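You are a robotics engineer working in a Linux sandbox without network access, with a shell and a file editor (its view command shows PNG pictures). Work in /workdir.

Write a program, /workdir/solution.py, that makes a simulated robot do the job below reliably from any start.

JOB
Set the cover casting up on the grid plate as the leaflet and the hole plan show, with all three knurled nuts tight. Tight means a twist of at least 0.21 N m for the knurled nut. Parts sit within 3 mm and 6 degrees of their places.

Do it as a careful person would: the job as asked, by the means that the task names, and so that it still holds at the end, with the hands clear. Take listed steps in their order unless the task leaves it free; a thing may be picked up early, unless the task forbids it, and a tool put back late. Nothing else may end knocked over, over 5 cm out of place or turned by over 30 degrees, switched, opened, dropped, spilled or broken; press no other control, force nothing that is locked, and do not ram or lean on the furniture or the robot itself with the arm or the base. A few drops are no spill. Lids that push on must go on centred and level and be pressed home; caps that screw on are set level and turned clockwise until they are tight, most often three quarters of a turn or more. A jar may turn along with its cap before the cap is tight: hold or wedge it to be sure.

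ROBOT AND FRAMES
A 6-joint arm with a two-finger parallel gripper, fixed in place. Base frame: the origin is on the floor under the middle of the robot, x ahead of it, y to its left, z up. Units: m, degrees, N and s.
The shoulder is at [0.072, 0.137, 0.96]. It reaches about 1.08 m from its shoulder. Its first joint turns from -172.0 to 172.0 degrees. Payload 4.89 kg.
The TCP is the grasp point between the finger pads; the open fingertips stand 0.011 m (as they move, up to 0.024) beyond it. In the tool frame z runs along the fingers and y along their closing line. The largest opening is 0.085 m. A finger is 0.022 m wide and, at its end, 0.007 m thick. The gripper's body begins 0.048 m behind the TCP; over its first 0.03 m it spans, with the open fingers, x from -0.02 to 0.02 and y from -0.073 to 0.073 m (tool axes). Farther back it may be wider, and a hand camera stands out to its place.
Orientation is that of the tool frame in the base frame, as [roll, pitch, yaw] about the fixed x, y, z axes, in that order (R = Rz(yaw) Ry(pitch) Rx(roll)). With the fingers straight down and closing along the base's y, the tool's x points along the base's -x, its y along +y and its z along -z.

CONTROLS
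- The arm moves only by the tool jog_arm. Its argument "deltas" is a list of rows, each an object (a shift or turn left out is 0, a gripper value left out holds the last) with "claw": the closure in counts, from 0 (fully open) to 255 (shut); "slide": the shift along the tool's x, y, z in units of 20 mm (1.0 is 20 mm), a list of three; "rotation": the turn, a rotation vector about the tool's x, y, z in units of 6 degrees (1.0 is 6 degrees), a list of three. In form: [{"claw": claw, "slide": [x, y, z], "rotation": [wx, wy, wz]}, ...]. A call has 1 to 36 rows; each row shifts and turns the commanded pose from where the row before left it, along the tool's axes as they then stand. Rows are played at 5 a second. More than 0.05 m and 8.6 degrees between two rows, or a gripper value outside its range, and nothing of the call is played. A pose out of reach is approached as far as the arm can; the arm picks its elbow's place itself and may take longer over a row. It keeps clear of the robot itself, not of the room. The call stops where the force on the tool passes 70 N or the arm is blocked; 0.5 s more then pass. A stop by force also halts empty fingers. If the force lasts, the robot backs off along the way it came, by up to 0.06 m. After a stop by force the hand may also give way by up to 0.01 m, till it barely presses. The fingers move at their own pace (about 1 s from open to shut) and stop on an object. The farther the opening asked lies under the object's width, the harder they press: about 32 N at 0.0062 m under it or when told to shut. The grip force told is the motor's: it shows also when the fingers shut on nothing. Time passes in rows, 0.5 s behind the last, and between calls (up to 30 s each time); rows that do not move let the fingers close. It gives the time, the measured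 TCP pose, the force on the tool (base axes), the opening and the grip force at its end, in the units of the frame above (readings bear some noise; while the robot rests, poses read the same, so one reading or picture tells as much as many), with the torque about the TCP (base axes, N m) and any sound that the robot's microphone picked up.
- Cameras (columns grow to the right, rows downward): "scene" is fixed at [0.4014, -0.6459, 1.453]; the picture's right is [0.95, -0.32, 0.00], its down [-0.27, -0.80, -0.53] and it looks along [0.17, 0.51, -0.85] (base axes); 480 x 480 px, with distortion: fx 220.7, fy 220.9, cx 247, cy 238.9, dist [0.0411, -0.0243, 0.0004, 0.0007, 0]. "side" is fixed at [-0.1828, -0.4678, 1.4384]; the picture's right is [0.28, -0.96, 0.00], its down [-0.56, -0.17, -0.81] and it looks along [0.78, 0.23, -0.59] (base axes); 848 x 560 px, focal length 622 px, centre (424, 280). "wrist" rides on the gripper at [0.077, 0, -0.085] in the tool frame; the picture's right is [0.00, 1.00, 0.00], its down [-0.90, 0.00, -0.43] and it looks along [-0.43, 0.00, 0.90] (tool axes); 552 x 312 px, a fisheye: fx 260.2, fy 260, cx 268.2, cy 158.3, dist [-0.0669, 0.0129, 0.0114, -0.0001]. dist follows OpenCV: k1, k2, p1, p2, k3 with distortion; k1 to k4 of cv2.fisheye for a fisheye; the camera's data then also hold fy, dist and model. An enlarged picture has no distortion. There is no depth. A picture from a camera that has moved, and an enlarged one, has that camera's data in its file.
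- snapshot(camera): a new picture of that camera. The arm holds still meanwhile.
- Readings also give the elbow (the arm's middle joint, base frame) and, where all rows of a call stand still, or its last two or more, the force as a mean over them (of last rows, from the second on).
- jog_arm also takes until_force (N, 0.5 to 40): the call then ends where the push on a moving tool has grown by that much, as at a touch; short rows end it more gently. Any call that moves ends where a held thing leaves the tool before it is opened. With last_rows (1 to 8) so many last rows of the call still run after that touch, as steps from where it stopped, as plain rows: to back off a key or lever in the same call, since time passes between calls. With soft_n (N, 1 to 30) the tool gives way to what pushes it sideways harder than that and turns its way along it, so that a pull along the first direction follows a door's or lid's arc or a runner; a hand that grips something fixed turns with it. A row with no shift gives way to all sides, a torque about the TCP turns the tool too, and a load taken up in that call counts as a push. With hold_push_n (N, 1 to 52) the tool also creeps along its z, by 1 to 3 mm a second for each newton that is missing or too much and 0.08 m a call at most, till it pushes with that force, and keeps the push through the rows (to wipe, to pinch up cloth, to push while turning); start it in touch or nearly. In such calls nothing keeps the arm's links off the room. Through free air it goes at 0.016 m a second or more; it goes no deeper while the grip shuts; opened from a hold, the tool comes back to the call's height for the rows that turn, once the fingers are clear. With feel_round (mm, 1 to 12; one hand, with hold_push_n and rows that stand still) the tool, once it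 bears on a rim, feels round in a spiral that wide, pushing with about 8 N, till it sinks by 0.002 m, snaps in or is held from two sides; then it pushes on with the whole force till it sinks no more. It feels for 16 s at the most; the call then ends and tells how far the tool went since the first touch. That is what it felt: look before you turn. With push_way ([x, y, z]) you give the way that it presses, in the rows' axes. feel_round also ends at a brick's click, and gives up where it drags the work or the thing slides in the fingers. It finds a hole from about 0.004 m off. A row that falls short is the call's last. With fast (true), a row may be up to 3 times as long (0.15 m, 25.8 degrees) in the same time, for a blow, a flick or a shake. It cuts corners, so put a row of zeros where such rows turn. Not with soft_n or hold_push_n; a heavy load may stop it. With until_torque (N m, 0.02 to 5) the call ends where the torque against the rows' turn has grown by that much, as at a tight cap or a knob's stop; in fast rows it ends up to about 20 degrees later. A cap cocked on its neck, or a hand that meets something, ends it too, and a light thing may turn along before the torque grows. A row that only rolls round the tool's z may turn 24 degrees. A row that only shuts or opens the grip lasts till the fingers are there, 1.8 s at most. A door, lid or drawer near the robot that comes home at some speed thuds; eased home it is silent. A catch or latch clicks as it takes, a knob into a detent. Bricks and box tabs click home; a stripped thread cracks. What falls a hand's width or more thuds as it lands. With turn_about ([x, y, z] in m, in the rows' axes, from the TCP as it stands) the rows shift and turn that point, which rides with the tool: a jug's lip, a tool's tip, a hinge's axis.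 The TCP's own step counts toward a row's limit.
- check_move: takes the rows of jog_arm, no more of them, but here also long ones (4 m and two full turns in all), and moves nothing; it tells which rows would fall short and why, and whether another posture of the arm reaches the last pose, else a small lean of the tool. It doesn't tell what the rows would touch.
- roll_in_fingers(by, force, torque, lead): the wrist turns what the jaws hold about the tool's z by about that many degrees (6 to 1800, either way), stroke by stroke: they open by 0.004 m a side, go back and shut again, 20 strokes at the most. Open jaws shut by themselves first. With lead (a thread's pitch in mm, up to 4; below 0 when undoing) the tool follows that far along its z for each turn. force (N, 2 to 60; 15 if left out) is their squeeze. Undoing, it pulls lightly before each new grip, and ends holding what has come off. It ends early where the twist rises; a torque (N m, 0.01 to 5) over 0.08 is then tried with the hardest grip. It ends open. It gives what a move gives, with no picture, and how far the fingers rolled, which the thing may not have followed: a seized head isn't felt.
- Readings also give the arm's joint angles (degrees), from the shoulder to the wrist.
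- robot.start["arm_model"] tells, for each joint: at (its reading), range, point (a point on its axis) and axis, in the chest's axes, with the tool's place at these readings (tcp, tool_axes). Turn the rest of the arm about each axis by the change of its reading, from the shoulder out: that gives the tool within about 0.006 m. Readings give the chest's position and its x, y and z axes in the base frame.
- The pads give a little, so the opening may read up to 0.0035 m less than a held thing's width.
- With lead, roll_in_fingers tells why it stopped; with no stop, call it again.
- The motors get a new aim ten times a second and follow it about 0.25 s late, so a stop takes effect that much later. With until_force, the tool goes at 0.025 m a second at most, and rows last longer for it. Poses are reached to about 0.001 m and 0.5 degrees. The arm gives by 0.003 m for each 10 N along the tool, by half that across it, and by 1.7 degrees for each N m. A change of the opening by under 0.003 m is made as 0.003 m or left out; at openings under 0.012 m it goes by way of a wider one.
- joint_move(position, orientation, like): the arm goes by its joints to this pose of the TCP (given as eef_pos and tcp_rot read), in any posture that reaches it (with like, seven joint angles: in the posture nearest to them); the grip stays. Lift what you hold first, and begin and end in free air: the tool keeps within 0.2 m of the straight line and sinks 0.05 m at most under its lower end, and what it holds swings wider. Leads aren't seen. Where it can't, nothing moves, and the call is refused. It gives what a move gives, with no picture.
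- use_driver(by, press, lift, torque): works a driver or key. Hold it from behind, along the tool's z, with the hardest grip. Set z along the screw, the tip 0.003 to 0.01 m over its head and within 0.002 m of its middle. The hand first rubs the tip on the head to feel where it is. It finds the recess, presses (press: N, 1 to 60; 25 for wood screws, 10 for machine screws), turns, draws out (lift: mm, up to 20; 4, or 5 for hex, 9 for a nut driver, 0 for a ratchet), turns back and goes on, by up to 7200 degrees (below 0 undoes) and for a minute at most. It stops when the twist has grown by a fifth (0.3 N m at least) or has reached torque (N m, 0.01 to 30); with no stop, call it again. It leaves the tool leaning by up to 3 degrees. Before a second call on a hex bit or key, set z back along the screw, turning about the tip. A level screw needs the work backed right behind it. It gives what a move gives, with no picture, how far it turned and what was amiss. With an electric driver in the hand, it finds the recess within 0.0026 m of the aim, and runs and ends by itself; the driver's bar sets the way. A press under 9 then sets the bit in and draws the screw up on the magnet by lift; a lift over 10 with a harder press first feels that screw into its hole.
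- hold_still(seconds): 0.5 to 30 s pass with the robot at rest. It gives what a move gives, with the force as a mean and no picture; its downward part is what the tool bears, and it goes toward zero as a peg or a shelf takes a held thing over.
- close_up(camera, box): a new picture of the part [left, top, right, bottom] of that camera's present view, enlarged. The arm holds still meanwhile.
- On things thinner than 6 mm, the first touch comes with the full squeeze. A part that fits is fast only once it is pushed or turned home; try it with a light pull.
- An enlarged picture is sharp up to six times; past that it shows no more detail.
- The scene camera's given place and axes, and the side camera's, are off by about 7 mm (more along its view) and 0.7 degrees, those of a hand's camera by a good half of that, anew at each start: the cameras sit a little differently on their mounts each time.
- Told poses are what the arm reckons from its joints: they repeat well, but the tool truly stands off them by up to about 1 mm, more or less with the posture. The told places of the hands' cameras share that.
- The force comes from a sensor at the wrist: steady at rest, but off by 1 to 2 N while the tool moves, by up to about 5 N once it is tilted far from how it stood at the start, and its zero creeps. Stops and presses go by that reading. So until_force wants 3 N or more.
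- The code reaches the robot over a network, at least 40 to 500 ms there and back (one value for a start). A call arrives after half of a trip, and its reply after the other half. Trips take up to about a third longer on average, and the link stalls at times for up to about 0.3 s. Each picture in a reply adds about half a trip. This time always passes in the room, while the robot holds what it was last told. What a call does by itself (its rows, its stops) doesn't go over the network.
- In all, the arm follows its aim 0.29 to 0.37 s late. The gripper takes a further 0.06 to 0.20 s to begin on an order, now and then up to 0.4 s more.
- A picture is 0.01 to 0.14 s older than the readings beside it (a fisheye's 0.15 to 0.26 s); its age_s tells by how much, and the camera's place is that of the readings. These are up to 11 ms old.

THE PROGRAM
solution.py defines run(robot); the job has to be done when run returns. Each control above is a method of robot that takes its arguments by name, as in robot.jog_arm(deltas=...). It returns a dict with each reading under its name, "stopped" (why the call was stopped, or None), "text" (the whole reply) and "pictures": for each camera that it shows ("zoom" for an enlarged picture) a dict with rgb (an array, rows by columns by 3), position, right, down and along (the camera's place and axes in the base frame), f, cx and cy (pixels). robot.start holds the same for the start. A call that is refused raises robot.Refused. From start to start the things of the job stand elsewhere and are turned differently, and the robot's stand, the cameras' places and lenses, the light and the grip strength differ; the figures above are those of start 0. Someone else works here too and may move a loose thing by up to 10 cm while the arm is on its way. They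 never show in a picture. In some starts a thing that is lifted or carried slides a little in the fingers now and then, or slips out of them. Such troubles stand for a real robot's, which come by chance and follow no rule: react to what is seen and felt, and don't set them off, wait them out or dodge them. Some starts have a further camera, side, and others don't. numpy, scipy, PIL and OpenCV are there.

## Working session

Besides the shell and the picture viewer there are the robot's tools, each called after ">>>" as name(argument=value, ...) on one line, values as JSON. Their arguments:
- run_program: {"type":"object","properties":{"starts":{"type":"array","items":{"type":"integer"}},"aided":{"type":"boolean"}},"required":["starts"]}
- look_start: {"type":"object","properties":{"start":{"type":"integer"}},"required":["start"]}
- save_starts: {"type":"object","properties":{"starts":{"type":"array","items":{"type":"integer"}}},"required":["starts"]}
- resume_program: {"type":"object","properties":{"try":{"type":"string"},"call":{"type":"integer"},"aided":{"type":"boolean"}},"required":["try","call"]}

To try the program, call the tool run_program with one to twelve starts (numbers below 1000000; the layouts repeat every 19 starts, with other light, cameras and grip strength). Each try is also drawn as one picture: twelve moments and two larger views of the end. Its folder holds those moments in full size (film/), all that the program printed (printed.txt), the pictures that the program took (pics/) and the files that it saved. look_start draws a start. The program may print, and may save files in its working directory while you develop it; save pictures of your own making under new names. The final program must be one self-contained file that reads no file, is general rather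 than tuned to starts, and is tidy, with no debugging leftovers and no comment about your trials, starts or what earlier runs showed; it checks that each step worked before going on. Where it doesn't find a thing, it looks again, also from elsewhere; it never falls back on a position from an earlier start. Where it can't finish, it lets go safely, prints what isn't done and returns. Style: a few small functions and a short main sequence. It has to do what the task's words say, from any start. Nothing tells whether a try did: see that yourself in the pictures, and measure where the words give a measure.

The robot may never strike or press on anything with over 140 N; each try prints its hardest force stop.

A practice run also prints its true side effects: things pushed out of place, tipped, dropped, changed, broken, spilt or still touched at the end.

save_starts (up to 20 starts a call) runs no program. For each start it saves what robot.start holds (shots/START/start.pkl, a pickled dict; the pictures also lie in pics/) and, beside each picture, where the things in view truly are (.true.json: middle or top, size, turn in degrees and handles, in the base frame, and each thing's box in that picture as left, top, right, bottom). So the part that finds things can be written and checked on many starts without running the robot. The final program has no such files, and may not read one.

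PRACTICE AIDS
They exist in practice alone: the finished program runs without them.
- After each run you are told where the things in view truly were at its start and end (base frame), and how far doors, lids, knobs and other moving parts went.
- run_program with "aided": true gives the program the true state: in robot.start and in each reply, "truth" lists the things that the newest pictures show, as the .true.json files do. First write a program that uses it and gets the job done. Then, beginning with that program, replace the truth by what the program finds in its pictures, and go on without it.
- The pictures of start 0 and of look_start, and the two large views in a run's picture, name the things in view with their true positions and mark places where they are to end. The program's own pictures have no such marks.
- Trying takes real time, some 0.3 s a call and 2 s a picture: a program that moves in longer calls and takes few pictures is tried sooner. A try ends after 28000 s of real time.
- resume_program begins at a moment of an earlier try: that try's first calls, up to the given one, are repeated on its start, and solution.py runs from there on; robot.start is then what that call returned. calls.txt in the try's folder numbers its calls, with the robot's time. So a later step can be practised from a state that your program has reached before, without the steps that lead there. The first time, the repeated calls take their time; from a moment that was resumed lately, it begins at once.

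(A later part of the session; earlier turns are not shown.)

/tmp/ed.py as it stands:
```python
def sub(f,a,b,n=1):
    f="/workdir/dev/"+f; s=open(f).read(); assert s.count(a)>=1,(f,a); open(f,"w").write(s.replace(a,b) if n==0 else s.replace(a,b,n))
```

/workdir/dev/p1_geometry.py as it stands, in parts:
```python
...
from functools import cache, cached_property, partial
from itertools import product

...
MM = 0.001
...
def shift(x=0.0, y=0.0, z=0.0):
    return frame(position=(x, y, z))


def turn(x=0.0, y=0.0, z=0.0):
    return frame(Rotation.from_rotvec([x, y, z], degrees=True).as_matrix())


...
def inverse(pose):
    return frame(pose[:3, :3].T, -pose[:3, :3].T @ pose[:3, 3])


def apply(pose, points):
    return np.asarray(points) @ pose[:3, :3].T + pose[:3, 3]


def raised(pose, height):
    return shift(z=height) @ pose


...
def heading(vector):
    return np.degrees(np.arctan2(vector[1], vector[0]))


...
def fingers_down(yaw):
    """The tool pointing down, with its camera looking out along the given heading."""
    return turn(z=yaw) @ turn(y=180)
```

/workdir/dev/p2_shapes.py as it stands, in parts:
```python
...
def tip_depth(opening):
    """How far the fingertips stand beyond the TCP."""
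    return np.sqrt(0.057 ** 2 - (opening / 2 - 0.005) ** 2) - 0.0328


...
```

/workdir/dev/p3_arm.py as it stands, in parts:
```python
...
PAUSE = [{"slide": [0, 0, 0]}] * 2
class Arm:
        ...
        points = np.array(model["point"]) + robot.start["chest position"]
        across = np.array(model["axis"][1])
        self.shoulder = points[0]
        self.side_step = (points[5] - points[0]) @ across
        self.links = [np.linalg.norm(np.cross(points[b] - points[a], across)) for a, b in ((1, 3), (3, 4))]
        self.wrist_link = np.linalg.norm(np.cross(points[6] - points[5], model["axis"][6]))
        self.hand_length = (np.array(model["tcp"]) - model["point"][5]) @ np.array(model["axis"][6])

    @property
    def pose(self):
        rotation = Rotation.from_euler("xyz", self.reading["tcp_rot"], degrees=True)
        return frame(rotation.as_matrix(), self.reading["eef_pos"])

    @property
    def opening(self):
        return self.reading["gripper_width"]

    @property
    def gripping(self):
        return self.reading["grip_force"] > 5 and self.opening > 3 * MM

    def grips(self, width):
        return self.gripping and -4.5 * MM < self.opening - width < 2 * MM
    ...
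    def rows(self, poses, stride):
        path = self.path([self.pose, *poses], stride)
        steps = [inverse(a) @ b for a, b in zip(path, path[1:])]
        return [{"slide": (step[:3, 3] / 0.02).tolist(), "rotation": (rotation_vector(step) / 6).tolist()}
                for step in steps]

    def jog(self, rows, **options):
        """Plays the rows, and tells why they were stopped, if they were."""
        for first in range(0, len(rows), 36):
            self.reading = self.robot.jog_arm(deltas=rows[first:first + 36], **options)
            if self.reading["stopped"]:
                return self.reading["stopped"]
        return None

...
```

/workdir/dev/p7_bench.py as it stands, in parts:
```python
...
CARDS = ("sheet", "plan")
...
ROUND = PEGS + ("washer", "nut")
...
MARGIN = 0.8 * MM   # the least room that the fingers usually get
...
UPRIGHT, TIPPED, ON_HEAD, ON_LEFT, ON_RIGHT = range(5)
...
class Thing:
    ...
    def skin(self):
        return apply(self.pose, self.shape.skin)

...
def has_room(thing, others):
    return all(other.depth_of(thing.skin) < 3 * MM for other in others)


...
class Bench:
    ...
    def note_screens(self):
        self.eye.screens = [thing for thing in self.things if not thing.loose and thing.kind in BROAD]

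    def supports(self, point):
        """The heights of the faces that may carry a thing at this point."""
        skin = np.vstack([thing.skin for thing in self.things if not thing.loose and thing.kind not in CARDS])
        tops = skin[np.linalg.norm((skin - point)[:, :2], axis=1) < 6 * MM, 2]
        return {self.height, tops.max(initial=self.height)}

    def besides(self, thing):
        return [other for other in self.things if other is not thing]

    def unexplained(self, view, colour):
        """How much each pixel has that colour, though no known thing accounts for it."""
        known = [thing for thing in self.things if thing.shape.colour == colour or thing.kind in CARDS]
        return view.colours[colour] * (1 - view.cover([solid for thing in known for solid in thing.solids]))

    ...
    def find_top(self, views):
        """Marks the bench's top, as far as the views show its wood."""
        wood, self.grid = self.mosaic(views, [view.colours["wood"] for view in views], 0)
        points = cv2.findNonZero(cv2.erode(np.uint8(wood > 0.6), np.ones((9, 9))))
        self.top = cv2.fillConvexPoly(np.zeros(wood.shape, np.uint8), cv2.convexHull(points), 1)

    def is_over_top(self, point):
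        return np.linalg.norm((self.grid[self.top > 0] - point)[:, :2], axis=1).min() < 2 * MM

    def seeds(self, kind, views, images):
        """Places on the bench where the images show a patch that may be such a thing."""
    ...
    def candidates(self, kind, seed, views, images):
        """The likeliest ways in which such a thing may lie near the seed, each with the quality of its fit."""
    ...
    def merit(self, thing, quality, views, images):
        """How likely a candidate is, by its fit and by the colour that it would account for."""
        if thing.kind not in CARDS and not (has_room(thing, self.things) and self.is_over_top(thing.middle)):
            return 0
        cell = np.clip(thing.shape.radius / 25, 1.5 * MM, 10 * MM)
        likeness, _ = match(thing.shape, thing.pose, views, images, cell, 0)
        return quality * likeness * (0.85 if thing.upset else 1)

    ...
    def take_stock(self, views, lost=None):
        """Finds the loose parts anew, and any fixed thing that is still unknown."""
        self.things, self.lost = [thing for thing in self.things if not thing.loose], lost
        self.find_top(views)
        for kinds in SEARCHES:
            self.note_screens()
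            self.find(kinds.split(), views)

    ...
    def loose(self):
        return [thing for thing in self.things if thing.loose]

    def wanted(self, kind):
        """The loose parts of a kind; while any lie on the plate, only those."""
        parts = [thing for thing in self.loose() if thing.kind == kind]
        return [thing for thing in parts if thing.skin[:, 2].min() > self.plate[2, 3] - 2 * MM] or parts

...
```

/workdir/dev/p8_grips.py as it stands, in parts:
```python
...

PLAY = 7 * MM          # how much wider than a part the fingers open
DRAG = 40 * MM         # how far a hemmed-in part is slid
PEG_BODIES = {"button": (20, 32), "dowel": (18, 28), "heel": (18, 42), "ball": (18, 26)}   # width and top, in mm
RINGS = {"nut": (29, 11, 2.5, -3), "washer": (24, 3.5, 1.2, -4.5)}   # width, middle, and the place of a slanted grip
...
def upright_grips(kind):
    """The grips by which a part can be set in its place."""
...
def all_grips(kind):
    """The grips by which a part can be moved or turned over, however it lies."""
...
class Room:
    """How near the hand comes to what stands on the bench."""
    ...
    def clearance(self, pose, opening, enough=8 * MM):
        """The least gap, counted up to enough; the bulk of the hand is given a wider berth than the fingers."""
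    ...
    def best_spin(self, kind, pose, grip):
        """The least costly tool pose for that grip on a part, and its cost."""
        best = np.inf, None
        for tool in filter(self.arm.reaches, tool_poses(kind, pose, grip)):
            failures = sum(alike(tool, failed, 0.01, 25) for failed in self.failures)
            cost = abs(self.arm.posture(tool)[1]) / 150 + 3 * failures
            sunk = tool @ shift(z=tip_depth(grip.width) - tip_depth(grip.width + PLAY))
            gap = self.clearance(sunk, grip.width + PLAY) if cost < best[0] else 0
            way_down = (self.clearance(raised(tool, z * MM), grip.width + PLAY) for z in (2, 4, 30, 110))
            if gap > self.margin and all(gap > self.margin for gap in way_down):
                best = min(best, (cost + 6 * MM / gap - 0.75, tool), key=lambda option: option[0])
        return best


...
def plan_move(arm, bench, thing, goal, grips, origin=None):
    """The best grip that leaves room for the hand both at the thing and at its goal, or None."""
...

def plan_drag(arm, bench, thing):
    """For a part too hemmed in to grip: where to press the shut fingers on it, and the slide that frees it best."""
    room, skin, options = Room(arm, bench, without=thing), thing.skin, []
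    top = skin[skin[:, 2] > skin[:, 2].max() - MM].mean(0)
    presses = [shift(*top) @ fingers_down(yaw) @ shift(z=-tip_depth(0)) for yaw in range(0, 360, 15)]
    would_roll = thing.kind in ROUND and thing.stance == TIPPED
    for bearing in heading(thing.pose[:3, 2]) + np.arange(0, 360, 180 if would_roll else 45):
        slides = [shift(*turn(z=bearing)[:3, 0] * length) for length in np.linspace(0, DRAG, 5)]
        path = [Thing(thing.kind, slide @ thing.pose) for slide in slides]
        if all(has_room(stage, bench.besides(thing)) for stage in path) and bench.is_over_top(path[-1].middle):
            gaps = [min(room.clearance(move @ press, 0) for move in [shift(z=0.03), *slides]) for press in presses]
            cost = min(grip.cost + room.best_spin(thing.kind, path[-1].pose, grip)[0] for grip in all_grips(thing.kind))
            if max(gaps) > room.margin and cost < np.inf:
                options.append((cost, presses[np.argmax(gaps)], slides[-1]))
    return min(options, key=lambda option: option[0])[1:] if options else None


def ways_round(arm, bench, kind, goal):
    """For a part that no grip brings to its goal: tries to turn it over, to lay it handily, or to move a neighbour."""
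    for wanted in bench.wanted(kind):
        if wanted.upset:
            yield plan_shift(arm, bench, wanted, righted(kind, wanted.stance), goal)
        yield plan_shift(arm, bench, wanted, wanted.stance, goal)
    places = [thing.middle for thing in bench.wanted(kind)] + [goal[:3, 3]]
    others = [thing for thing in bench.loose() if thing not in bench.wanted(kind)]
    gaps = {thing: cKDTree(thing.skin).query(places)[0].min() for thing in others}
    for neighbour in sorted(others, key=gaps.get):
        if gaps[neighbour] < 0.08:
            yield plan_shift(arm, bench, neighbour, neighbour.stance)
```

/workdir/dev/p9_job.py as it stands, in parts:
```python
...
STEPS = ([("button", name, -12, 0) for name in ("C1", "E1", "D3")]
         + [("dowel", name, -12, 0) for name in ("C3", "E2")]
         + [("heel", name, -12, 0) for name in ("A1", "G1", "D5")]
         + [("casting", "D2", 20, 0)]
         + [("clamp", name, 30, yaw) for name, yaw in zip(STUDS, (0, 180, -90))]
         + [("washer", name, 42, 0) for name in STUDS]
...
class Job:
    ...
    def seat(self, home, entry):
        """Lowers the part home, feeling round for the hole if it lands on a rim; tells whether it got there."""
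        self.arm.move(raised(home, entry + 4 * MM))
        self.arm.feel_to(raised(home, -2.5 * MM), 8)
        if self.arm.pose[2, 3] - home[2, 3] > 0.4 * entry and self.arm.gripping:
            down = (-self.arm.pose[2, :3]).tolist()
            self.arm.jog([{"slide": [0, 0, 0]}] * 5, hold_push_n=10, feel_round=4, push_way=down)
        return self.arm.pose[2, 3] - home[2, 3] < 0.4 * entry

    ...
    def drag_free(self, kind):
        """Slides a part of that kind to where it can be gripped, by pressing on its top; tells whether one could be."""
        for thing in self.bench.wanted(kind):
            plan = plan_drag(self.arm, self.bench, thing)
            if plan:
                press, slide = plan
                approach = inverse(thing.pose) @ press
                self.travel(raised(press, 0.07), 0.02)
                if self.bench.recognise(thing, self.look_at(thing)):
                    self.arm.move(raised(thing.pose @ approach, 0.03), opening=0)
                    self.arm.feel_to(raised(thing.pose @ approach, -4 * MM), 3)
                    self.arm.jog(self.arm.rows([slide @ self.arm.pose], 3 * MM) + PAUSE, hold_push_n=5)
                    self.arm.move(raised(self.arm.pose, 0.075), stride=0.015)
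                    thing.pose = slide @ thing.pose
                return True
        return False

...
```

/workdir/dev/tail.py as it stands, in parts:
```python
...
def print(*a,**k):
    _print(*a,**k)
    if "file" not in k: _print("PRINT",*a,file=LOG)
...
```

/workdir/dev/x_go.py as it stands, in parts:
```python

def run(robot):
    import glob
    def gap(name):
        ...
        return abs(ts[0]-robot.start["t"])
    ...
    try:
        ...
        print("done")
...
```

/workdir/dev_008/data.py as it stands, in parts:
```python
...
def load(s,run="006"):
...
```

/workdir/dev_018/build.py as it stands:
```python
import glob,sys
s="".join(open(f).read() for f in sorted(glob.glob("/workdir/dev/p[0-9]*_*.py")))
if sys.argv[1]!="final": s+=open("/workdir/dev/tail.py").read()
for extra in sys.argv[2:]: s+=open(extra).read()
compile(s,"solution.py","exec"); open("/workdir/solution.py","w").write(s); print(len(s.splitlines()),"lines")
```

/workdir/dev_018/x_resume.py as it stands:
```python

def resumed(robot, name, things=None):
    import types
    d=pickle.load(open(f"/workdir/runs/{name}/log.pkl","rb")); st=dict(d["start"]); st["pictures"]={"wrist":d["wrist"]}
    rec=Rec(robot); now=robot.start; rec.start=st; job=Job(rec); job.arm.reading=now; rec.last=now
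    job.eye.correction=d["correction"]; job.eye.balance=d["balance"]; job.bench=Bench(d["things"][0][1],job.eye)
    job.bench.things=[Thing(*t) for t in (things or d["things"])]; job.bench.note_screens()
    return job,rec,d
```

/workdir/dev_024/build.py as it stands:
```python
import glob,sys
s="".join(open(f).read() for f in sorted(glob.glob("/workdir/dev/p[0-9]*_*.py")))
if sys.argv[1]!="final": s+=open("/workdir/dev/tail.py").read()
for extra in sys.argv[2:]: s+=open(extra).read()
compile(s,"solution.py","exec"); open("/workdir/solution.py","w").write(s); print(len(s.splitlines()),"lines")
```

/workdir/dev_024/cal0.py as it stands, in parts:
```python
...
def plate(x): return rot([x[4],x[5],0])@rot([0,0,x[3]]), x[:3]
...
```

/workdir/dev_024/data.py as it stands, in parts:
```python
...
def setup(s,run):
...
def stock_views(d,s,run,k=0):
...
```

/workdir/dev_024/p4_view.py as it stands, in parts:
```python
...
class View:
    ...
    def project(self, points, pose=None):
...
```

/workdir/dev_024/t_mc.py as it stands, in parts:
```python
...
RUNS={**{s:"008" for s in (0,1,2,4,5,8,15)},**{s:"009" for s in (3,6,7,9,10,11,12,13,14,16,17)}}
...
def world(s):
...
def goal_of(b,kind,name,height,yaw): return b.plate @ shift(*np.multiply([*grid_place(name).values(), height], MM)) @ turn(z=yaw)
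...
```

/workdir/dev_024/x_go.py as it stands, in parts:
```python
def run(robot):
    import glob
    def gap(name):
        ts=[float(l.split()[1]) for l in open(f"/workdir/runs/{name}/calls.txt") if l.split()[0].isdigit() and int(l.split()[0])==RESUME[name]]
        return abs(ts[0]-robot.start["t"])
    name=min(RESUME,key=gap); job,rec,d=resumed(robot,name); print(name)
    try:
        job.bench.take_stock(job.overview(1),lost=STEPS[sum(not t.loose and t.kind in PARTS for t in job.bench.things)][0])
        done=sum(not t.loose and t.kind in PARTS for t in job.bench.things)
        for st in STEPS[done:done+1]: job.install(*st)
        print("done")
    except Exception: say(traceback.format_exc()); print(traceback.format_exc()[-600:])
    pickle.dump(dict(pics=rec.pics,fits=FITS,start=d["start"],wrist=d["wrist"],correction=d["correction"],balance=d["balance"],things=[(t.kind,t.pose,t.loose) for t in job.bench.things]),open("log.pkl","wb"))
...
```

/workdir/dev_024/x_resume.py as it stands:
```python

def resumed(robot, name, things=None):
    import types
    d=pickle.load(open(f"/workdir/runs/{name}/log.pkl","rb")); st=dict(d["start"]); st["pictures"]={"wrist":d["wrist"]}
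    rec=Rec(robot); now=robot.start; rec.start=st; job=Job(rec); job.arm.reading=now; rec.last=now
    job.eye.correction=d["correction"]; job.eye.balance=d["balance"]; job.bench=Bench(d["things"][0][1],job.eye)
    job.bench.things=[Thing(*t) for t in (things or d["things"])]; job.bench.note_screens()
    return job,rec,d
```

View /workdir/v/a.jpg

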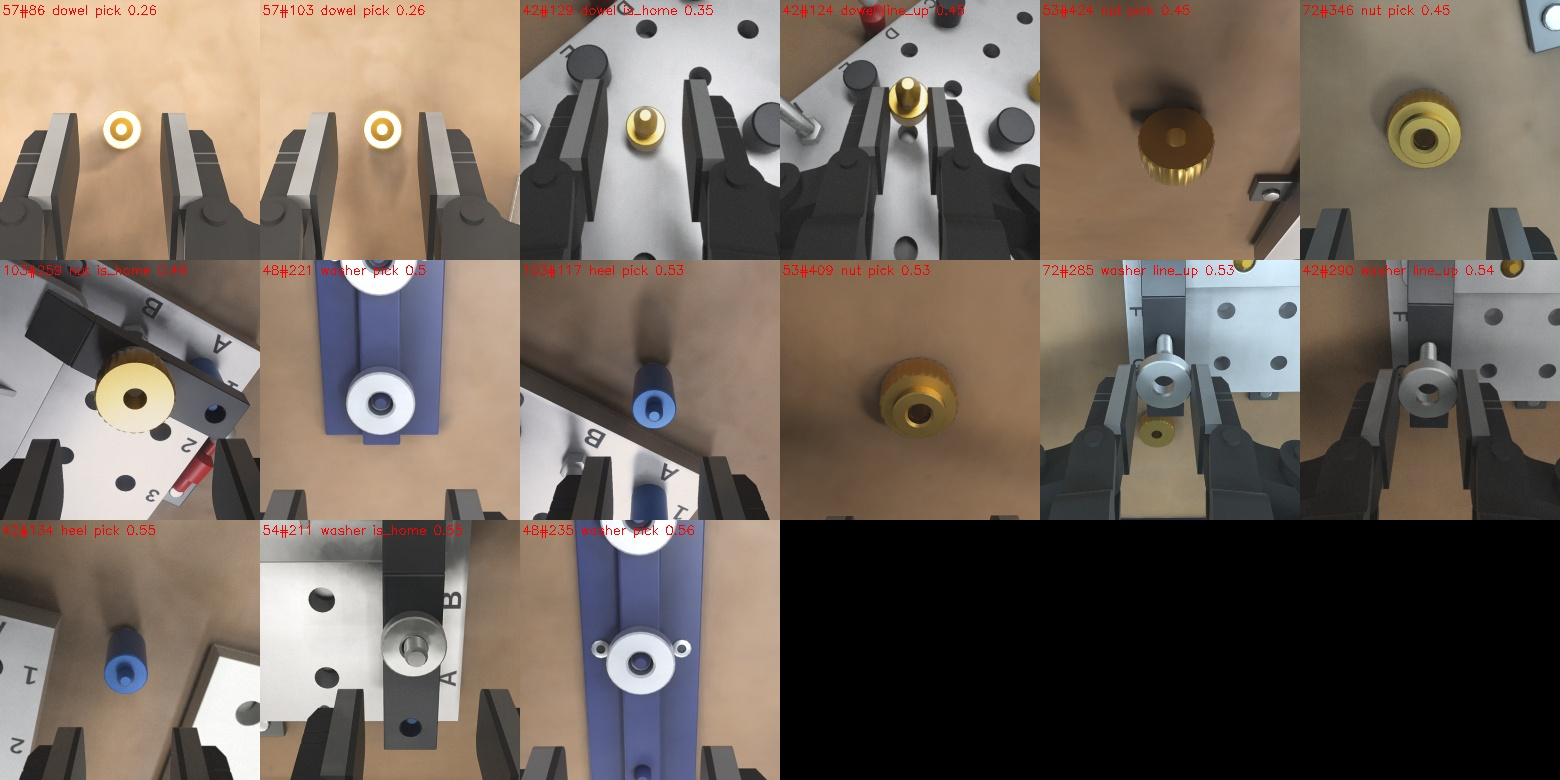

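```bash
cd /workdir/dev; cp -r /workdir/dev /workdir/dev_026; cat > /tmp/w.py <<'EOF'
exec(open("/tmp/ed.py").read())
s=open("/workdir/dev/p8_grips.py").read()
a,b=s.index("def plan_drag"),s.index("def ways_round")
s=s[:a]+'''def presses_on(thing):
    """Poses of the shut fingers on a part's top, the surest first: upright on its middle, then aside and leaning."""
    top = thing.skin[thing.skin[:, 2] > thing.skin[:, 2].max() - 1.5 * MM]
    rim = [top[(top @ turn(z=yaw)[:3, 0]).argmax()] for yaw in range(0, 360, 60)]
    spots = [top.mean(0)] + [0.3 * top.mean(0) + 0.7 * point for point in rim]
    return [shift(*spot) @ fingers_down(yaw) @ turn(y=lean) @ shift(x=aside * MM, z=-tip_depth(0))
            for lean, aside, spot, yaw in product((0, 15, -15, 28, -28), (0, 7, -7), spots, range(0, 360, 15))]


def plan_drag(arm, bench, thing):
    """For a part too hemmed in to grip: where to press the shut fingers on it, and the slide that frees it best."""
    room, options = Room(arm, bench, without=thing), []

    def clear(press, moves):
        return all(room.clearance(move @ press, 0) > room.margin for move in moves)

    presses = [press for press in presses_on(thing) if clear(press, [shift(z=z * MM) for z in (0, 15, 35, 70)])]
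    would_roll = thing.kind in ROUND and thing.stance == TIPPED
    bearings = heading(thing.pose[:3, 2]) + np.arange(0, 360, 180 if would_roll else 45)
    for bearing, length in product(bearings, DRAGS) if presses else []:
        slides = [shift(*turn(z=bearing)[:3, 0] * share * length) for share in (0.25, 0.5, 0.75, 1)]
        path = [Thing(thing.kind, slide @ thing.pose) for slide in slides]
        if all(has_room(stage, bench.besides(thing)) for stage in path) and bench.is_over_top(path[-1].middle):
            surest = list(islice((press for press in presses if clear(press, slides)), 12))
            costs = (grip.cost + room.best_spin(thing.kind, path[-1].pose, grip)[0] for grip in all_grips(thing.kind))
            if surest and (cost := min(costs)) < np.inf:
                options.append((cost, max(surest, key=lambda press: room.clearance(press, 0)), slides[-1]))
    return min(options, key=lambda option: option[0])[1:] if options else None


'''+s[b:]
open("/workdir/dev/p8_grips.py","w").write(s)
sub("p8_grips.py","""PLAY = 7 * MM          # how much wider than a part the fingers open
DRAG = 40 * MM         # how far a hemmed-in part is slid
""","""PLAY = 7 * MM                # how much wider than a part the fingers open
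DRAGS = (24 * MM, 44 * MM)   # how far a hemmed-in part may be slid
""")
sub("p8_grips.py","    rim = [top","    ends = [top"); sub("p8_grips.py","for point in rim]","for point in ends]")
sub("p1_geometry.py","import product","import islice, product")
sub("p3_arm.py",'''    @property
    def opening(self):''','''    @property
    def down(self):
        """Straight down, in the tool's axes."""
        return (-self.pose[2, :3]).tolist()

    @property
    def opening(self):''')
sub("p9_job.py","""            down = (-self.arm.pose[2, :3]).tolist()
""","")
sub("p9_job.py","push_way=down","push_way=self.arm.down")
sub("p9_job.py","""                    self.arm.jog(self.arm.rows([slide @ self.arm.pose], 3 * MM) + PAUSE, hold_push_n=5)
""","""                    rows = self.arm.rows([slide @ self.arm.pose], 3 * MM) + PAUSE
                    self.arm.jog(rows, hold_push_n=5, push_way=self.arm.down)
""")
EOF
python3 /tmp/w.py; awk 'length>120 {print FILENAME": "FNR": "length}' p*.py
cat > t_103.py <<'EOF'
import sys,time,os
os.environ["OMP_NUM_THREADS"]="1"; os.environ["OPENBLAS_NUM_THREADS"]="1"
exec(open("/workdir/dev/data.py").read())
d,arm,eye,b,view=setup(103,"026")
b.things=[Thing(*t) for t in d["things"]]
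for k in (1,2,3,5):
    b.take_stock([view(n) for n in stock_views(d,103,"026",k)],lost="ball")
    for t in b.loose():
        t0=time.time(); P=inverse(b.plate); print(k,np.round(apply(P,t.middle)*1000,1),np.round((P@t.pose)[:3,2],2)); p=plan_drag(arm,b,t)
        if p: print("  press",np.round(apply(P@p[0],[0,0,tip_depth(0)])*1000),np.round((P@p[0])[:3,2],2),np.round((P@p[0])[:3,0],2),"slide",np.round(P[:3,:3]@p[1][:3,3]*1000),Room(arm,b,t).clearance(p[0],0),round(time.time()-t0))
EOF
python3 t_103.py
```

```text
1 [105.  -63.    8.2] [ 0.99  0.12 -0.04]
  press [102. -54.  15.] [-0.07 -0.25 -0.97] [-0.25 -0.93  0.26] slide [44.  5.  0.] 0.006035129937102215 20
3 [105.7 -62.4   7.3] [ 0.99  0.13 -0.07]
  press [103. -54.  14.] [-0.07 -0.25 -0.97] [-0.25 -0.93  0.26] slide [44.  6.  0.] 0.006087593330969049 19
5 [105.1 -62.7   8.5] [ 0.99  0.13 -0.03]
  press [102. -54.  15.] [-0.07 -0.25 -0.97] [-0.25 -0.93  0.26] slide [44.  6.  0.] 0.006156194859527969 20
```

```bash
cd /workdir/dev; time python3 t_mc2.py "[15, 75, 78, 153, 171, 173, 193, 216, 220, 222, 242, 244, 249, 252, 271, 296, 334, 361, 373, 378, 390, 396, 399, 55, 104, 210, 275, 301, 331, 347, 376]"
```

```text
('ball', 1) 5 fail 3 drag 2 max t 80.7
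('button', 1) 2 fail 0 drag 2 max t 36.8
('clamp', 0) 2 fail 0 drag 2 max t 38.2
('dowel', 1) 2 fail 0 drag 2 max t 27.1
('heel', 1) 3 fail 0 drag 3 max t 28.4
('nut', 0) 3 fail 2 drag 1 max t 77.4
('nut', 1) 1 fail 0 drag 1 max t 14.0
('nut', 2) 1 fail 1 drag 0 max t 36.3
('washer', 0) 8 fail 4 drag 4 max t 40.8
('washer', 1) 4 fail 1 drag 3 max t 52.9
171 7 nut 15 0 [-23. -62.   9.] 27 22 0.57 False ['TIGHT'] 26.6
173 10 nut 15 0 [-46. -49.   9.] -43 22 0.64 False ['TIGHT'] 27.7
193 12 washer 12 0 [ 14. -51.   3.] -18 22 0.58 False ['ball', 'TIGHT'] 37.6
216 0 ball 18 1 [-74. -68.   9.] 176 22 0.66 False ['TIGHT'] 21.6
220 5 nut 15 2 [  5. -71.   9.] -167 22 0.52 False ['ball', 'TIGHT'] 36.3
242 6 washer 14 0 [26. 14.  3.] 3 22 0.81 False ['TIGHT'] 21.1
244 9 ball 18 1 [37.  9.  9.] -125 22 0.58 False ['TIGHT'] 26.9
249 14 washer 13 1 [100. -87.  12.] 19 22 0.54 False ['TIGHT'] 13.8
378 0 washer 12 0 [-12. -69.   3.] -87 22 0.63 False ['TIGHT'] 30.5
390 11 washer 12 0 [ 56. -61.   3.] -105 22 0.64 False ['TIGHT'] 24.4
399 4 ball 18 1 [  4. -79.   9.] 9 22 0.6 False ['TIGHT'] 32.0
failed [171, 173, 193, 216, 220, 242, 244, 249, 378, 390, 399] dragged [15, 75, 78, 153, 222, 252, 271, 296, 334, 361, 373, 396, 55, 104, 210, 275, 301, 331, 347, 376]
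real	8m33.222s
user	15m3.695s
sys	0m5.659s
```

```bash
cd /workdir/dev; sed -i 's/for st in STEPS\[done:done+1\]: job.install(\*st)/for st in STEPS[done:done+1]: persist(str(st),partial(job.install,job.in_place(*st)))/; s/^RESUME=.*/RESUME={"026_start103":313}/' x_go.py; sed -n 312,316p ../runs/026_start103/calls.txt | cut -c1-150; python3 build.py dev x_resume.py x_go.py
```

```text
312 1240.2 s jog_arm
313 1244.9 s jog_arm
314 1248.7 s jog_arm
315 1249.1 s close_up
316 1254.0 s jog_arm
1626 lines
```

>>> resume_program(try="026_start103", call=313)

```text
start 103: the program ran to its end; ended at 1491 s after 114 calls; force stops 0; side effects: none; picture: runs/027_start103/film.png
truly, at the start (base frame, m): rest button middle [0.731, 0.144, 0.756], turned -146.0 degrees; rest button middle [0.7, -0.019, 0.75], turned 30.0 degrees; rest button middle [0.786, -0.272, 0.756], turned 36.0 degrees; bullet dowel middle [0.883, 0.112, 0.763], turned -171.0 degrees; bullet dowel middle [0.954, -0.054, 0.763], turned 84.0 degrees; heel post middle [0.902, -0.146, 0.764], turned 20.0 degrees; heel post middle [0.611, -0.056, 0.764], turned 146.0 degrees; heel post middle [1.016, 0.085, 0.764], turned -63.0 degrees; probe ball post middle [0.728, -0.083, 0.749], turned -155.0 degrees; cover casting middle [0.503, -0.436, 0.756], turned -122.0 degrees; strap clamp middle [0.203, -0.497, 0.746], turned -155.0 degrees; thick washer middle [0.29, -0.354, 0.755], turned -135.0 degrees; strap clamp middle [0.422, -0.217, 0.746], turned -52.0 degrees; thick washer middle [0.325, -0.389, 0.755], turned -135.0 degrees; strap clamp middle [0.53, -0.103, 0.746], turned -84.0 degrees; thick washer middle [0.361, -0.424, 0.755], turned -135.0 degrees
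truly, at the end (base frame, m): rest button middle [0.555, -0.187, 0.766], turned -131.0 degrees; rest button middle [0.64, -0.215, 0.766], turned -110.0 degrees; rest button middle [0.611, -0.131, 0.766], turned 81.0 degrees; bullet dowel middle [0.668, -0.188, 0.773], turned 115.0 degrees; bullet dowel middle [0.584, -0.216, 0.773], turned 84.0 degrees; heel post middle [0.668, -0.074, 0.774], turned 66.0 degrees; heel post middle [0.499, -0.244, 0.774], turned -168.0 degrees; heel post middle [0.697, -0.272, 0.774], turned 13.0 degrees; probe ball post middle [0.505, -0.264, 0.771], turned 140.0 degrees; cover casting middle [0.612, -0.188, 0.798], turned -135.0 degrees; strap clamp middle [0.67, -0.246, 0.798], turned -45.0 degrees; thick washer middle [0.668, -0.244, 0.807], turned -135.0 degrees; strap clamp middle [0.526, -0.217, 0.798], turned -135.0 degrees; thick washer middle [0.527, -0.215, 0.807], turned -45.0 degrees; strap clamp middle [0.642, -0.101, 0.798], turned 45.0 degrees; thick washer middle [0.64, -0.103, 0.807], turned -45.0 degrees
026_start103
('ball', 'G5', -12, 0): the ball is not where it was
('ball', 'G5', -12, 0): the fingers did not get round it
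('ball', 'G5', -12, 0): no ball was found
('ball', 'G5', -12, 0): the fingers did not get round it
('ball', 'G5', -12, 0): the fingers did not get round it
('ball', 'G5', -12, 0): the fingers did not get round it
('ball', 'G5', -12, 0): no ball was found
Traceback (most recent call last):
  File "solution.py", line 1622, in run
    for st in STEPS[done:done+1]: persist(str(st),partial(job.install,job.in_place(*st)))
                                  ~~~~~~~^^^^^^^^^^^^^^^^^^^^^^^^^^^^^^^^^^^^^^^^^^^^^^^^
  File "solution.py", line 1491, in persist
    raise Trouble(f"{what} did not work out")
<run_path>.Trouble: ('ball', 'G5', -12, 0) did not work out
```

```bash
cd /workdir/dev; cut -c1-215 ../runs/027_start103/log.txt | sed 's/sheet.*holder//' | sed -n 6,75p | grep -v "TROUBLE\|PRINT"; python3 -c "
import cv2,numpy as np,glob
fs=sorted(glob.glob('../runs/027_start103/fit*.jpg')); print([f[-7:-4] for f in fs])
ims=[cv2.resize(cv2.imread(f),(390,390)) for f in fs[:8]]
cv2.imwrite('../v/a.jpg',np.vstack([np.hstack(ims[:4]),np.hstack(ims[4:8])]))"
```

```text
  #9 t=1265 jog_arm rows=7  pos=[0.8074, -0.0271, 1.0519] F=[0.0, -0.3, 0.8] T=[0.04, 0.04, 0.02] w=0.0848 g=0.0 stop=None
  #11 t=1268 jog_arm rows=7  pos=[0.8877, 0.0862, 1.0522] F=[-1.3, -0.1, 1.1] T=[0.04, -0.17, 0.02] w=0.0848 g=0.1 stop=None
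stock: [ 345. -100.] ball[105. -63.]L
install ======== ball [120.  80.  14.] attempt 0
drag_free ('ball',)
  #13 t=1285 jog_arm rows=15  pos=[0.5313, -0.2565, 0.8712] F=[-0.2, 0.7, 0.2] T=[-0.07, -0.04, 0.01] w=0.0207 g=0.1 stop=None
  fit #14 ball q=0.75 d=[0.6 0.4 0.1] r=[-1.4  0.3  1.5]
  rivals [(0, 0.23), (0, 0.19), (1, 0.19), (1, 0.26)]
  #15 t=1287 jog_arm rows=3  pos=[0.5326, -0.2535, 0.8298] F=[-0.5, 0.4, 1.2] T=[-0.1, -0.06, 0.03] w=0.0 g=26.4 stop=None
  #16 t=1293 jog_arm rows=25 {'until_force': 3} pos=[0.5327, -0.255, 0.8005] F=[-0.2, -0.3, 1.2] T=[0.01, -0.02, 0.0] w=0.0 g=26.5 stop=stopped in row 23: the force on the tool changed by as much as was asked; the c
  #17 t=1297 jog_arm rows=17 {'hold_push_n': 5, 'push_way': [-0.2368381460656187, 0.020346589608296384, 0.9713360432206315]} pos=[0.5064, -0.2891, 0.796] F=[-0.3, 0.0, 3.1] T=[-0.04, 0.0, 0.05] w=0.0 g=26.9 stop=Non
  #18 t=1300 jog_arm rows=7  pos=[0.5063, -0.289, 0.87] F=[-0.6, -0.1, 0.5] T=[-0.01, -0.08, 0.01] w=0.0 g=26.5 stop=None
pick ball at [148. -57.   8.] cost 5.3 lean 35/55
  #19 t=1305 jog_arm rows=16  pos=[0.4883, -0.2892, 0.8598] F=[0.1, 1.2, 0.4] T=[-0.19, 0.03, -0.01] w=0.0248 g=0.0 stop=None
  fit #20 ball q=0.14 d=[9.7 2.8 0.1] r=[ 1.  -0.6 10.5]
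  rivals [(0, 0.17), (0, 0.15), (1, 0.45), (1, 0.29)]
install ======== ball [120.  80.  14.] attempt 1
free_hand 
is_home 
  #21 t=1310 jog_arm rows=14  pos=[0.6048, -0.3313, 0.9081] F=[-1.5, 0.3, 0.9] T=[-0.04, -0.18, 0.02] w=0.0248 g=0.0 stop=None
  fit #22 ball q=0.08 d=[-0.4 -0.1  0. ] r=[ 0.  0. -0.]
  #23 t=1315 jog_arm rows=11  pos=[0.333, -0.5026, 1.0531] F=[-0.5, 0.8, -0.3] T=[-0.09, -0.06, 0.01] w=0.0848 g=0.1 stop=None
  #25 t=1318 jog_arm rows=7  pos=[0.4514, -0.3838, 1.0506] F=[0.1, 0.2, -0.1] T=[-0.02, 0.04, 0.01] w=0.0848 g=0.1 stop=None
  #27 t=1321 jog_arm rows=7  pos=[0.57, -0.2653, 1.0511] F=[-1.5, -0.2, 0.5] T=[0.02, -0.16, -0.01] w=0.0848 g=0.1 stop=None
  #29 t=1324 jog_arm rows=7  pos=[0.6889, -0.1472, 1.0526] F=[-1.9, -0.2, 0.4] T=[0.02, -0.26, 0.03] w=0.0848 g=0.1 stop=None
  #31 t=1326 jog_arm rows=7  pos=[0.8082, -0.0275, 1.0515] F=[-0.9, 0.1, 0.1] T=[0.01, -0.08, 0.01] w=0.0848 g=0.0 stop=None
  #33 t=1330 jog_arm rows=7  pos=[0.8868, 0.0867, 1.0524] F=[-0.7, 0.7, 0.3] T=[-0.11, -0.07, 0.01] w=0.0848 g=0.0 stop=None
stock: [ 345. -100.] ball[130. -61.]L
pick ball at [130. -61.   8.] cost 6.4 lean 45/0
  #35 t=1339 jog_arm rows=16  pos=[0.5133, -0.2748, 0.8547] F=[-0.5, 0.3, 0.4] T=[-0.07, -0.07, 0.03] w=0.06 g=0.0 stop=None
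  fit #36 ball q=0.90 d=[-0.2  0.3 -0.1] r=[ 0.8 -0.9  0.8]
  rivals [(0, 0.53), (0, 0.38), (1, 0.9), (1, 0.5)]
  #37 t=1341 jog_arm rows=3  pos=[0.513, -0.2732, 0.8276] F=[-0.7, 0.1, 0.8] T=[-0.07, -0.12, 0.01] w=0.06 g=0.1 stop=None
  #38 t=1344 jog_arm rows=14 {'until_force': 5} pos=[0.5124, -0.2729, 0.8105] F=[-1.2, -0.6, 1.2] T=[0.04, -0.15, -0.09] w=0.06 g=0.2 stop=stopped in row 7: the force on the tool changed by as much as was asked; the
install ======== ball [120.  80.  14.] attempt 2
free_hand 
is_home 
  #39 t=1347 jog_arm rows=12  pos=[0.5861, -0.3499, 0.9085] F=[-0.4, 0.9, 0.1] T=[-0.12, -0.04, -0.01] w=0.06 g=0.1 stop=None
  fit #40 ball q=0.08 d=[-0.3 -0.7  0. ] r=[ 0. -0.  0.]
  #41 t=1351 jog_arm rows=11  pos=[0.3753, -0.5462, 1.0509] F=[-0.4, 0.3, 0.1] T=[-0.04, -0.01, 0.04] w=0.0848 g=0.0 stop=None
  #43 t=1354 jog_arm rows=8  pos=[0.5251, -0.3978, 1.0519] F=[-0.8, 0.0, 0.5] T=[0.02, -0.08, 0.0] w=0.0848 g=0.0 stop=None
  #45 t=1357 jog_arm rows=8  pos=[0.673, -0.2495, 1.0514] F=[-1.4, 0.8, 0.3] T=[-0.12, -0.16, 0.03] w=0.0848 g=0.0 stop=None
  #47 t=1360 jog_arm rows=8  pos=[0.821, -0.1002, 1.0515] F=[-0.8, -0.2, 0.0] T=[0.05, -0.07, 0.04] w=0.0848 g=0.0 stop=None
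  #49 t=1363 jog_arm rows=7  pos=[0.8887, 0.0442, 1.0527] F=[-1.4, 0.4, 0.7] T=[-0.05, -0.17, 0.02] w=0.0848 g=0.1 stop=None
stock: [ 345. -100.]
install ======== ball [120.  80.  14.] attempt 3
free_hand 
is_home 
  #51 t=1370 jog_arm rows=14  pos=[0.6064, -0.3332, 0.9071] F=[-0.1, 0.5, 0.1] T=[-0.06, 0.05, 0.01] w=0.0848 g=0.0 stop=None
  fit #52 ball q=0.08 d=[-0.1 -0.4  0. ] r=[ 0.  0. -0.]
  #53 t=1374 jog_arm rows=12  pos=[0.2995, -0.4689, 1.052] F=[-0.5, -0.1, 0.0] T=[0.03, -0.05, 0.02] w=0.0848 g=0.0 stop=None
  #55 t=1376 jog_arm rows=7  pos=[0.4192, -0.352, 1.051] F=[-0.1, -0.1, 0.2] T=[0.0, 0.03, 0.02] w=0.0848 g=0.1 stop=None
  #57 t=1379 jog_arm rows=7  pos=[0.5374, -0.2326, 1.0522] F=[-0.9, -0.2, 0.1] T=[0.03, -0.08, 0.0] w=0.0848 g=0.1 stop=None
  #59 t=1382 jog_arm rows=7  pos=[0.6564, -0.1142, 1.0516] F=[-1.1, 0.1, -0.7] T=[-0.01, -0.14, 0.01] w=0.0848 g=0.0 stop=None
  #61 t=1385 jog_arm rows=7  pos=[0.7754, 0.0053, 1.0525] F=[-0.5, 0.1, -0.1] T=[-0.01, -0.03, 0.0] w=0.0848 g=0.1 stop=None
  #63 t=1388 jog_arm rows=7  pos=[0.8833, 0.1227, 1.0522] F=[-1.3, 0.8, -0.2] T=[-0.1, -0.14, 0.02] w=0.0848 g=0.0 stop=None
stock: [ 345. -100.] ball[130. -61.]L
pick ball at [130. -61.   9.] cost 9.9 lean 46/0
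  #65 t=1397 jog_arm rows=16  pos=[0.5139, -0.2746, 0.8557] F=[-0.4, 0.5, 0.3] T=[-0.1, -0.06, 0.06] w=0.06 g=0.1 stop=None
  fit #66 ball q=0.86 d=[-0.1  0.1 -0.2] r=[ 1.7 -3.   0.4]
  rivals [(0, 0.47), (0, 0.5), (1, 0.89), (1, 0.65)]
  #67 t=1400 jog_arm rows=3  pos=[0.512, -0.2727, 0.827] F=[-1.3, -0.5, 0.6] T=[0.01, -0.19, -0.07] w=0.06 g=0.1 stop=None
['014', '020', '022', '036', '040', '052', '066', '070', '082', '086', '100', '104']
```

View /workdir/v/a.jpg

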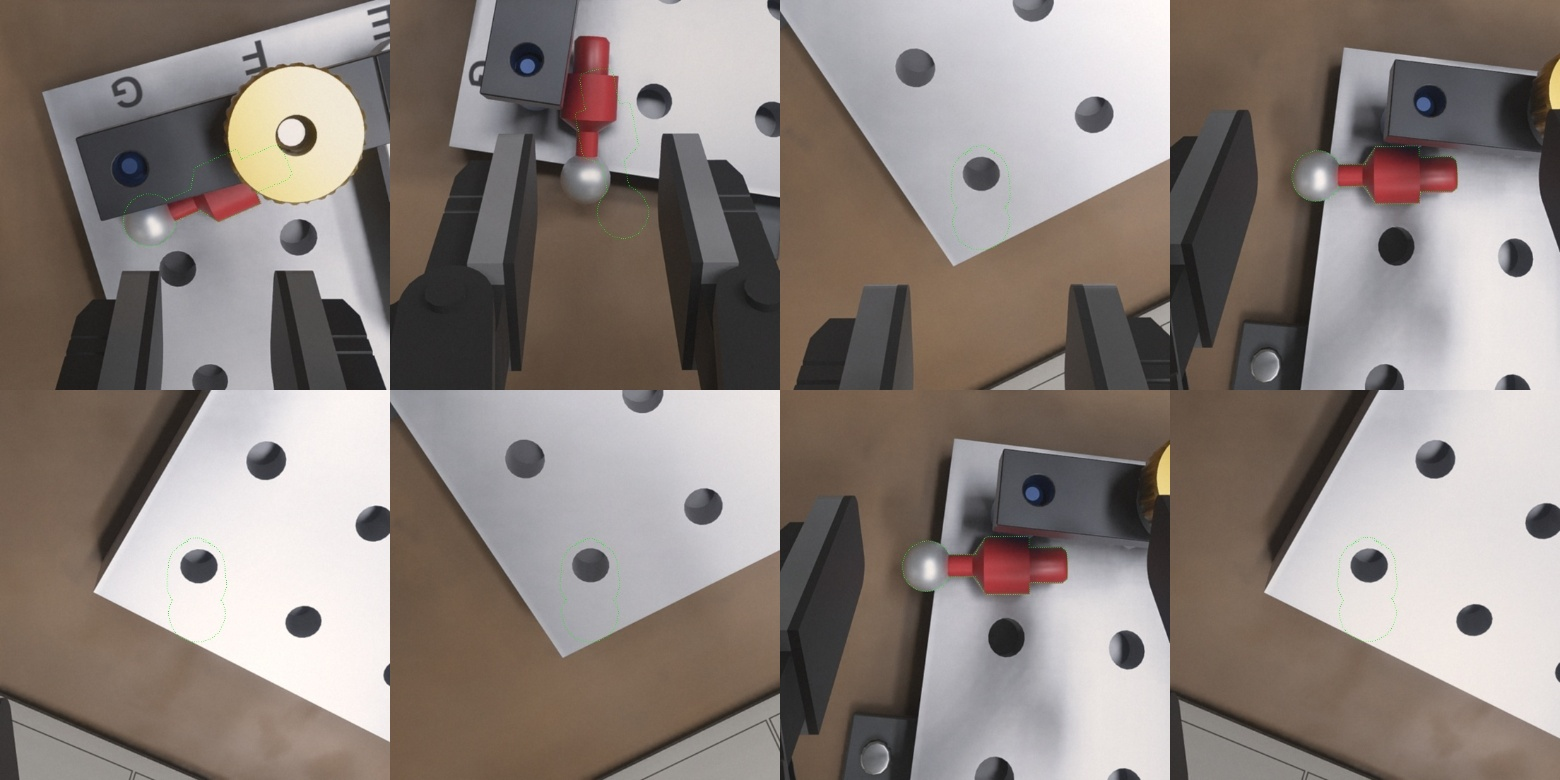

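```bash
cd /workdir/dev; cat > t_103b.py <<'EOF'
import sys,time,os
os.environ["OMP_NUM_THREADS"]="1"; os.environ["OPENBLAS_NUM_THREADS"]="1"
exec(open("/workdir/dev/data.py").read())
d,arm,eye,b,view=setup(103,"027")
b.things=[Thing(*t) for t in d["things"]]; P=inverse(b.plate)
vs=[view(n) for n in stock_views(d,103,"027",1)]; b.take_stock(vs,lost="ball")
t=b.loose()[0]; goal=b.plate@shift(.12,.08,-.012)
print(plan_move(arm,b,t,goal,upright_grips("ball")))
p=next(filter(None,ways_round(arm,b,"ball",goal))); room=Room(arm,b,t)
print(p.cost,np.round((P@p.take)[:3],2),[(z,round(room.clearance(raised(p.take,z*MM),p.grip.width+PLAY)*1000,1)) for z in (0,2,4,8,12,16,20,24,27,30,35,45,60,80,110)])
vs=[view(n) for n in stock_views(d,103,"027",2)]; b.things.remove(t); b.note_screens(); b.find_top(vs)
images=[b.unexplained(v,"red") for v in vs]
for seed in b.seeds("ball",vs,images):
    print("seed",np.round(apply(P,seed)*1000),b.supports(seed))
    for th,q in b.candidates("ball",seed,vs,images): print("   ",np.round(apply(P,th.middle)*1000),th.stance,round(q,2),has_room(th,b.things),round(b.merit(th,q,vs,images),2))
ims=[]
for v in vs[:3]:
    c=v.project(t.middle).astype(int); x,y=np.clip(c,60,490); ims.append(cv2.resize(np.hstack([v.raw[y-60:y+60,x-60:x+60,::-1],np.dstack([np.uint8(255*b.unexplained(v,"red")[y-60:y+60,x-60:x+60])]*3)]),None,fx=2,fy=2))
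cv2.imwrite("../v/a.jpg",np.hstack(ims))
EOF
python3 t_103b.py
```

```text
None
6.439198491518846 [[ 0.14 -0.99 -0.01  0.13]
 [-0.7  -0.09 -0.71 -0.05]
 [ 0.7   0.11 -0.71  0.02]] [(0, np.float64(4.1)), (2, np.float64(3.6)), (4, np.float64(2.2)), (8, np.float64(0.0)), (12, np.float64(0.0)), (16, np.float64(0.0)), (20, np.float64(0.0)), (24, np.float64(0.0)), (27, np.float64(0.0)), (30, np.float64(1.9)), (35, np.float64(0.2)), (45, np.float64(0.1)), (60, np.float64(6.7)), (80, 8.0), (110, 8.0)]
seed [122. -64.  -7.] {np.float64(0.7399526307017397), np.float64(0.8035779866472015)}
    [120. -63.   5.] 0 0.69 False 0
    [126. -64. -17.] 1 0.7 False 0
    [127. -64. -11.] 1 0.65 False 0
seed [ 346. -150.   -7.] {np.float64(0.7399526307017397), np.float64(0.7518809720532222)}
seed [ 344. -116.   -7.] {np.float64(0.7399526307017397), np.float64(0.7518606612050608)}
seed [346. -82.  -7.] {np.float64(0.7399526307017397), np.float64(0.7518398603233338)}
seed [346. -68.  -7.] {np.float64(0.7399526307017397), np.float64(0.7518313492673357)}
```

View /workdir/v/a.jpg

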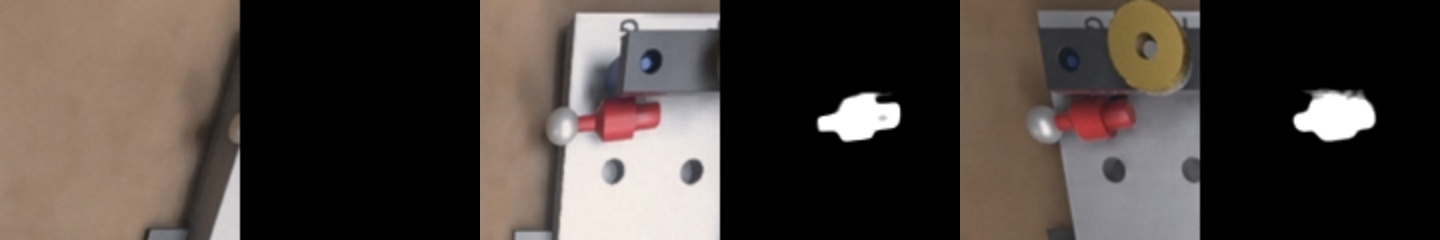

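```bash
cd /workdir/dev; cat > t_plan2.py <<'EOF'
exec(open("t_mc.py").read().split("def scene")[0])
def one(s):
    arm,b=world(s); t0=time.time(); out=[]; tot=0
    for st in STEPS:
        goal=goal_of(b,*st); b.margin=MARGIN
        for _ in range(6):
            p=min(filter(None,(plan_move(arm,b,t,goal,upright_grips(st[0])) for t in b.wanted(st[0]))),key=lambda p:p.cost,default=None)
            if p: break
            q=next(filter(None,ways_round(arm,b,st[0],goal)),None)
            if q: q.thing.pose=q.put@inverse(q.grip.pose); out.append(f"shift:{q.thing.kind}")
            else: b.margin/=4; out.append("tight")
        t=p.thing if p else b.wanted(st[0])[0]; tot+=p.cost if p else 0
        if not p: out.append("**NONE "+st[0])
        t.pose,t.loose=goal,False
    return f"{s}: cost {tot:.1f} {time.time()-t0:.0f}s {' '.join(out)}"
if __name__=="__main__":
    import multiprocessing as mp
    with mp.Pool(2) as p: print(" | ".join(p.map(one,sorted(RUNS),1)))
EOF
time python3 t_plan2.py
cat > /tmp/w.py <<'EOF'
exec(open("/tmp/ed.py").read())
sub("p8_grips.py","for z in (2, 4, 30, 110))","for z in WAY_DOWN)")
sub("p8_grips.py","""PEG_BODIES =""","""WAY_DOWN = (2, 4, 30, 110, 9, 15, 22, 40, 52, 66, 85)   # heights over a grip at which the hand's room is checked, in mm
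PEG_BODIES =""")
sub("p7_bench.py","""        skin = np.vstack([thing.skin for thing in self.things if not thing.loose and thing.kind not in CARDS])
        tops = skin[np.linalg.norm((skin - point)[:, :2], axis=1) < 6 * MM, 2]
        return {self.height, tops.max(initial=self.height)}
""","""        plate, *others = (thing.skin for thing in self.things if not thing.loose and thing.kind not in CARDS)
        skins = [plate[plate[:, 2] < self.plate[2, 3] + MM], *others]
        return {skin[np.linalg.norm((skin - point)[:, :2], axis=1) < 6 * MM, 2].max(initial=self.height)
                for skin in skins} | {self.height}
""")
EOF
python3 /tmp/w.py; awk 'length>120 {print FILENAME": "FNR": "length}' p*.py; time python3 t_plan2.py
```

```text
0: cost 31.6 16s  | 1: cost 30.2 18s shift:heel | 2: cost 27.1 18s  | 3: cost 36.5 13s shift:button | 4: cost 26.0 14s  | 5: cost 24.2 13s  | 6: cost 30.7 10s  | 7: cost 26.1 13s  | 8: cost 34.0 13s tight shift:ball | 9: cost 24.9 11s  | 10: cost 25.3 14s  | 11: cost 28.2 15s  | 12: cost 25.1 13s  | 13: cost 25.1 15s shift:nut | 14: cost 25.6 14s  | 15: cost 32.9 16s shift:heel | 16: cost 25.4 12s  | 17: cost 24.9 13s 
0: cost 31.6 25s  | 1: cost 30.2 31s shift:heel | 2: cost 27.1 34s  | 3: cost 36.5 24s shift:button | 4: cost 26.0 29s  | 5: cost 24.2 29s  | 6: cost 30.7 21s  | 7: cost 26.1 28s  | 8: cost 34.0 29s tight shift:ball | 9: cost 24.9 30s  | 10: cost 25.3 37s  | 11: cost 28.2 38s  | 12: cost 25.1 27s  | 13: cost 25.1 30s shift:nut | 14: cost 25.6 29s  | 15: cost 32.9 34s shift:heel | 16: cost 25.4 28s  | 17: cost 24.9 26s 
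real	2m15.586s
user	4m5.734s
sys	0m5.696s

real	4m38.784s
user	8m26.839s
sys	0m4.628s
```

```bash
cd /workdir/dev; python3 t_103b.py 2>&1 | cut -c1-300 | head -12
```

```text
None
8.636425232129312 [[ 0.13 -0.99 -0.05  0.13]
 [-0.86 -0.09 -0.5  -0.05]
 [ 0.49  0.11 -0.87  0.02]] [(0, np.float64(2.4)), (2, np.float64(4.3)), (4, np.float64(6.2)), (8, np.float64(4.5)), (12, np.float64(2.5)), (16, np.float64(0.5)), (20, np.float64(0.7)), (24, np.float64(1.0)), (27, np.float64(0.3)), (30, np.float64(1.1)), (35, np.float64(3.7)), (45, np.float64(3.1)),
seed [122. -64.  -7.] {np.float64(0.7619343692146481), np.float64(0.7399526307017397), np.float64(0.8035779866472015)}
    [120. -63.   5.] 0 0.69 False 0
    [122. -61.  26.] 0 0.61 True 0.29
    [126. -64. -17.] 1 0.7 False 0
    [130. -61.   9.] 1 0.95 True 0.79
seed [ 346. -150.   -7.] {np.float64(0.7399526307017397), np.float64(0.7518809720532222)}
seed [ 344. -116.   -7.] {np.float64(0.7399526307017397), np.float64(0.7518606612050608)}
seed [346. -82.  -7.] {np.float64(0.7399526307017397), np.float64(0.7518398603233338)}
```

```bash
cd /workdir/dev; sed -n '/def best_spin/,/return best/p' p8_grips.py
```

```text
    def best_spin(self, kind, pose, grip):
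        """The least costly tool pose for that grip on a part, and its cost."""
        best = np.inf, None
        for tool in filter(self.arm.reaches, tool_poses(kind, pose, grip)):
            failures = sum(alike(tool, failed, 0.01, 25) for failed in self.failures)
            cost = abs(self.arm.posture(tool)[1]) / 150 + 3 * failures
            sunk = tool @ shift(z=tip_depth(grip.width) - tip_depth(grip.width + PLAY))
            gap = self.clearance(sunk, grip.width + PLAY) if cost < best[0] else 0
            way_down = (self.clearance(raised(tool, z * MM), grip.width + PLAY) for z in WAY_DOWN)
            if gap > self.margin and all(gap > self.margin for gap in way_down):
                best = min(best, (cost + 6 * MM / gap - 0.75, tool), key=lambda option: option[0])
        return best
```

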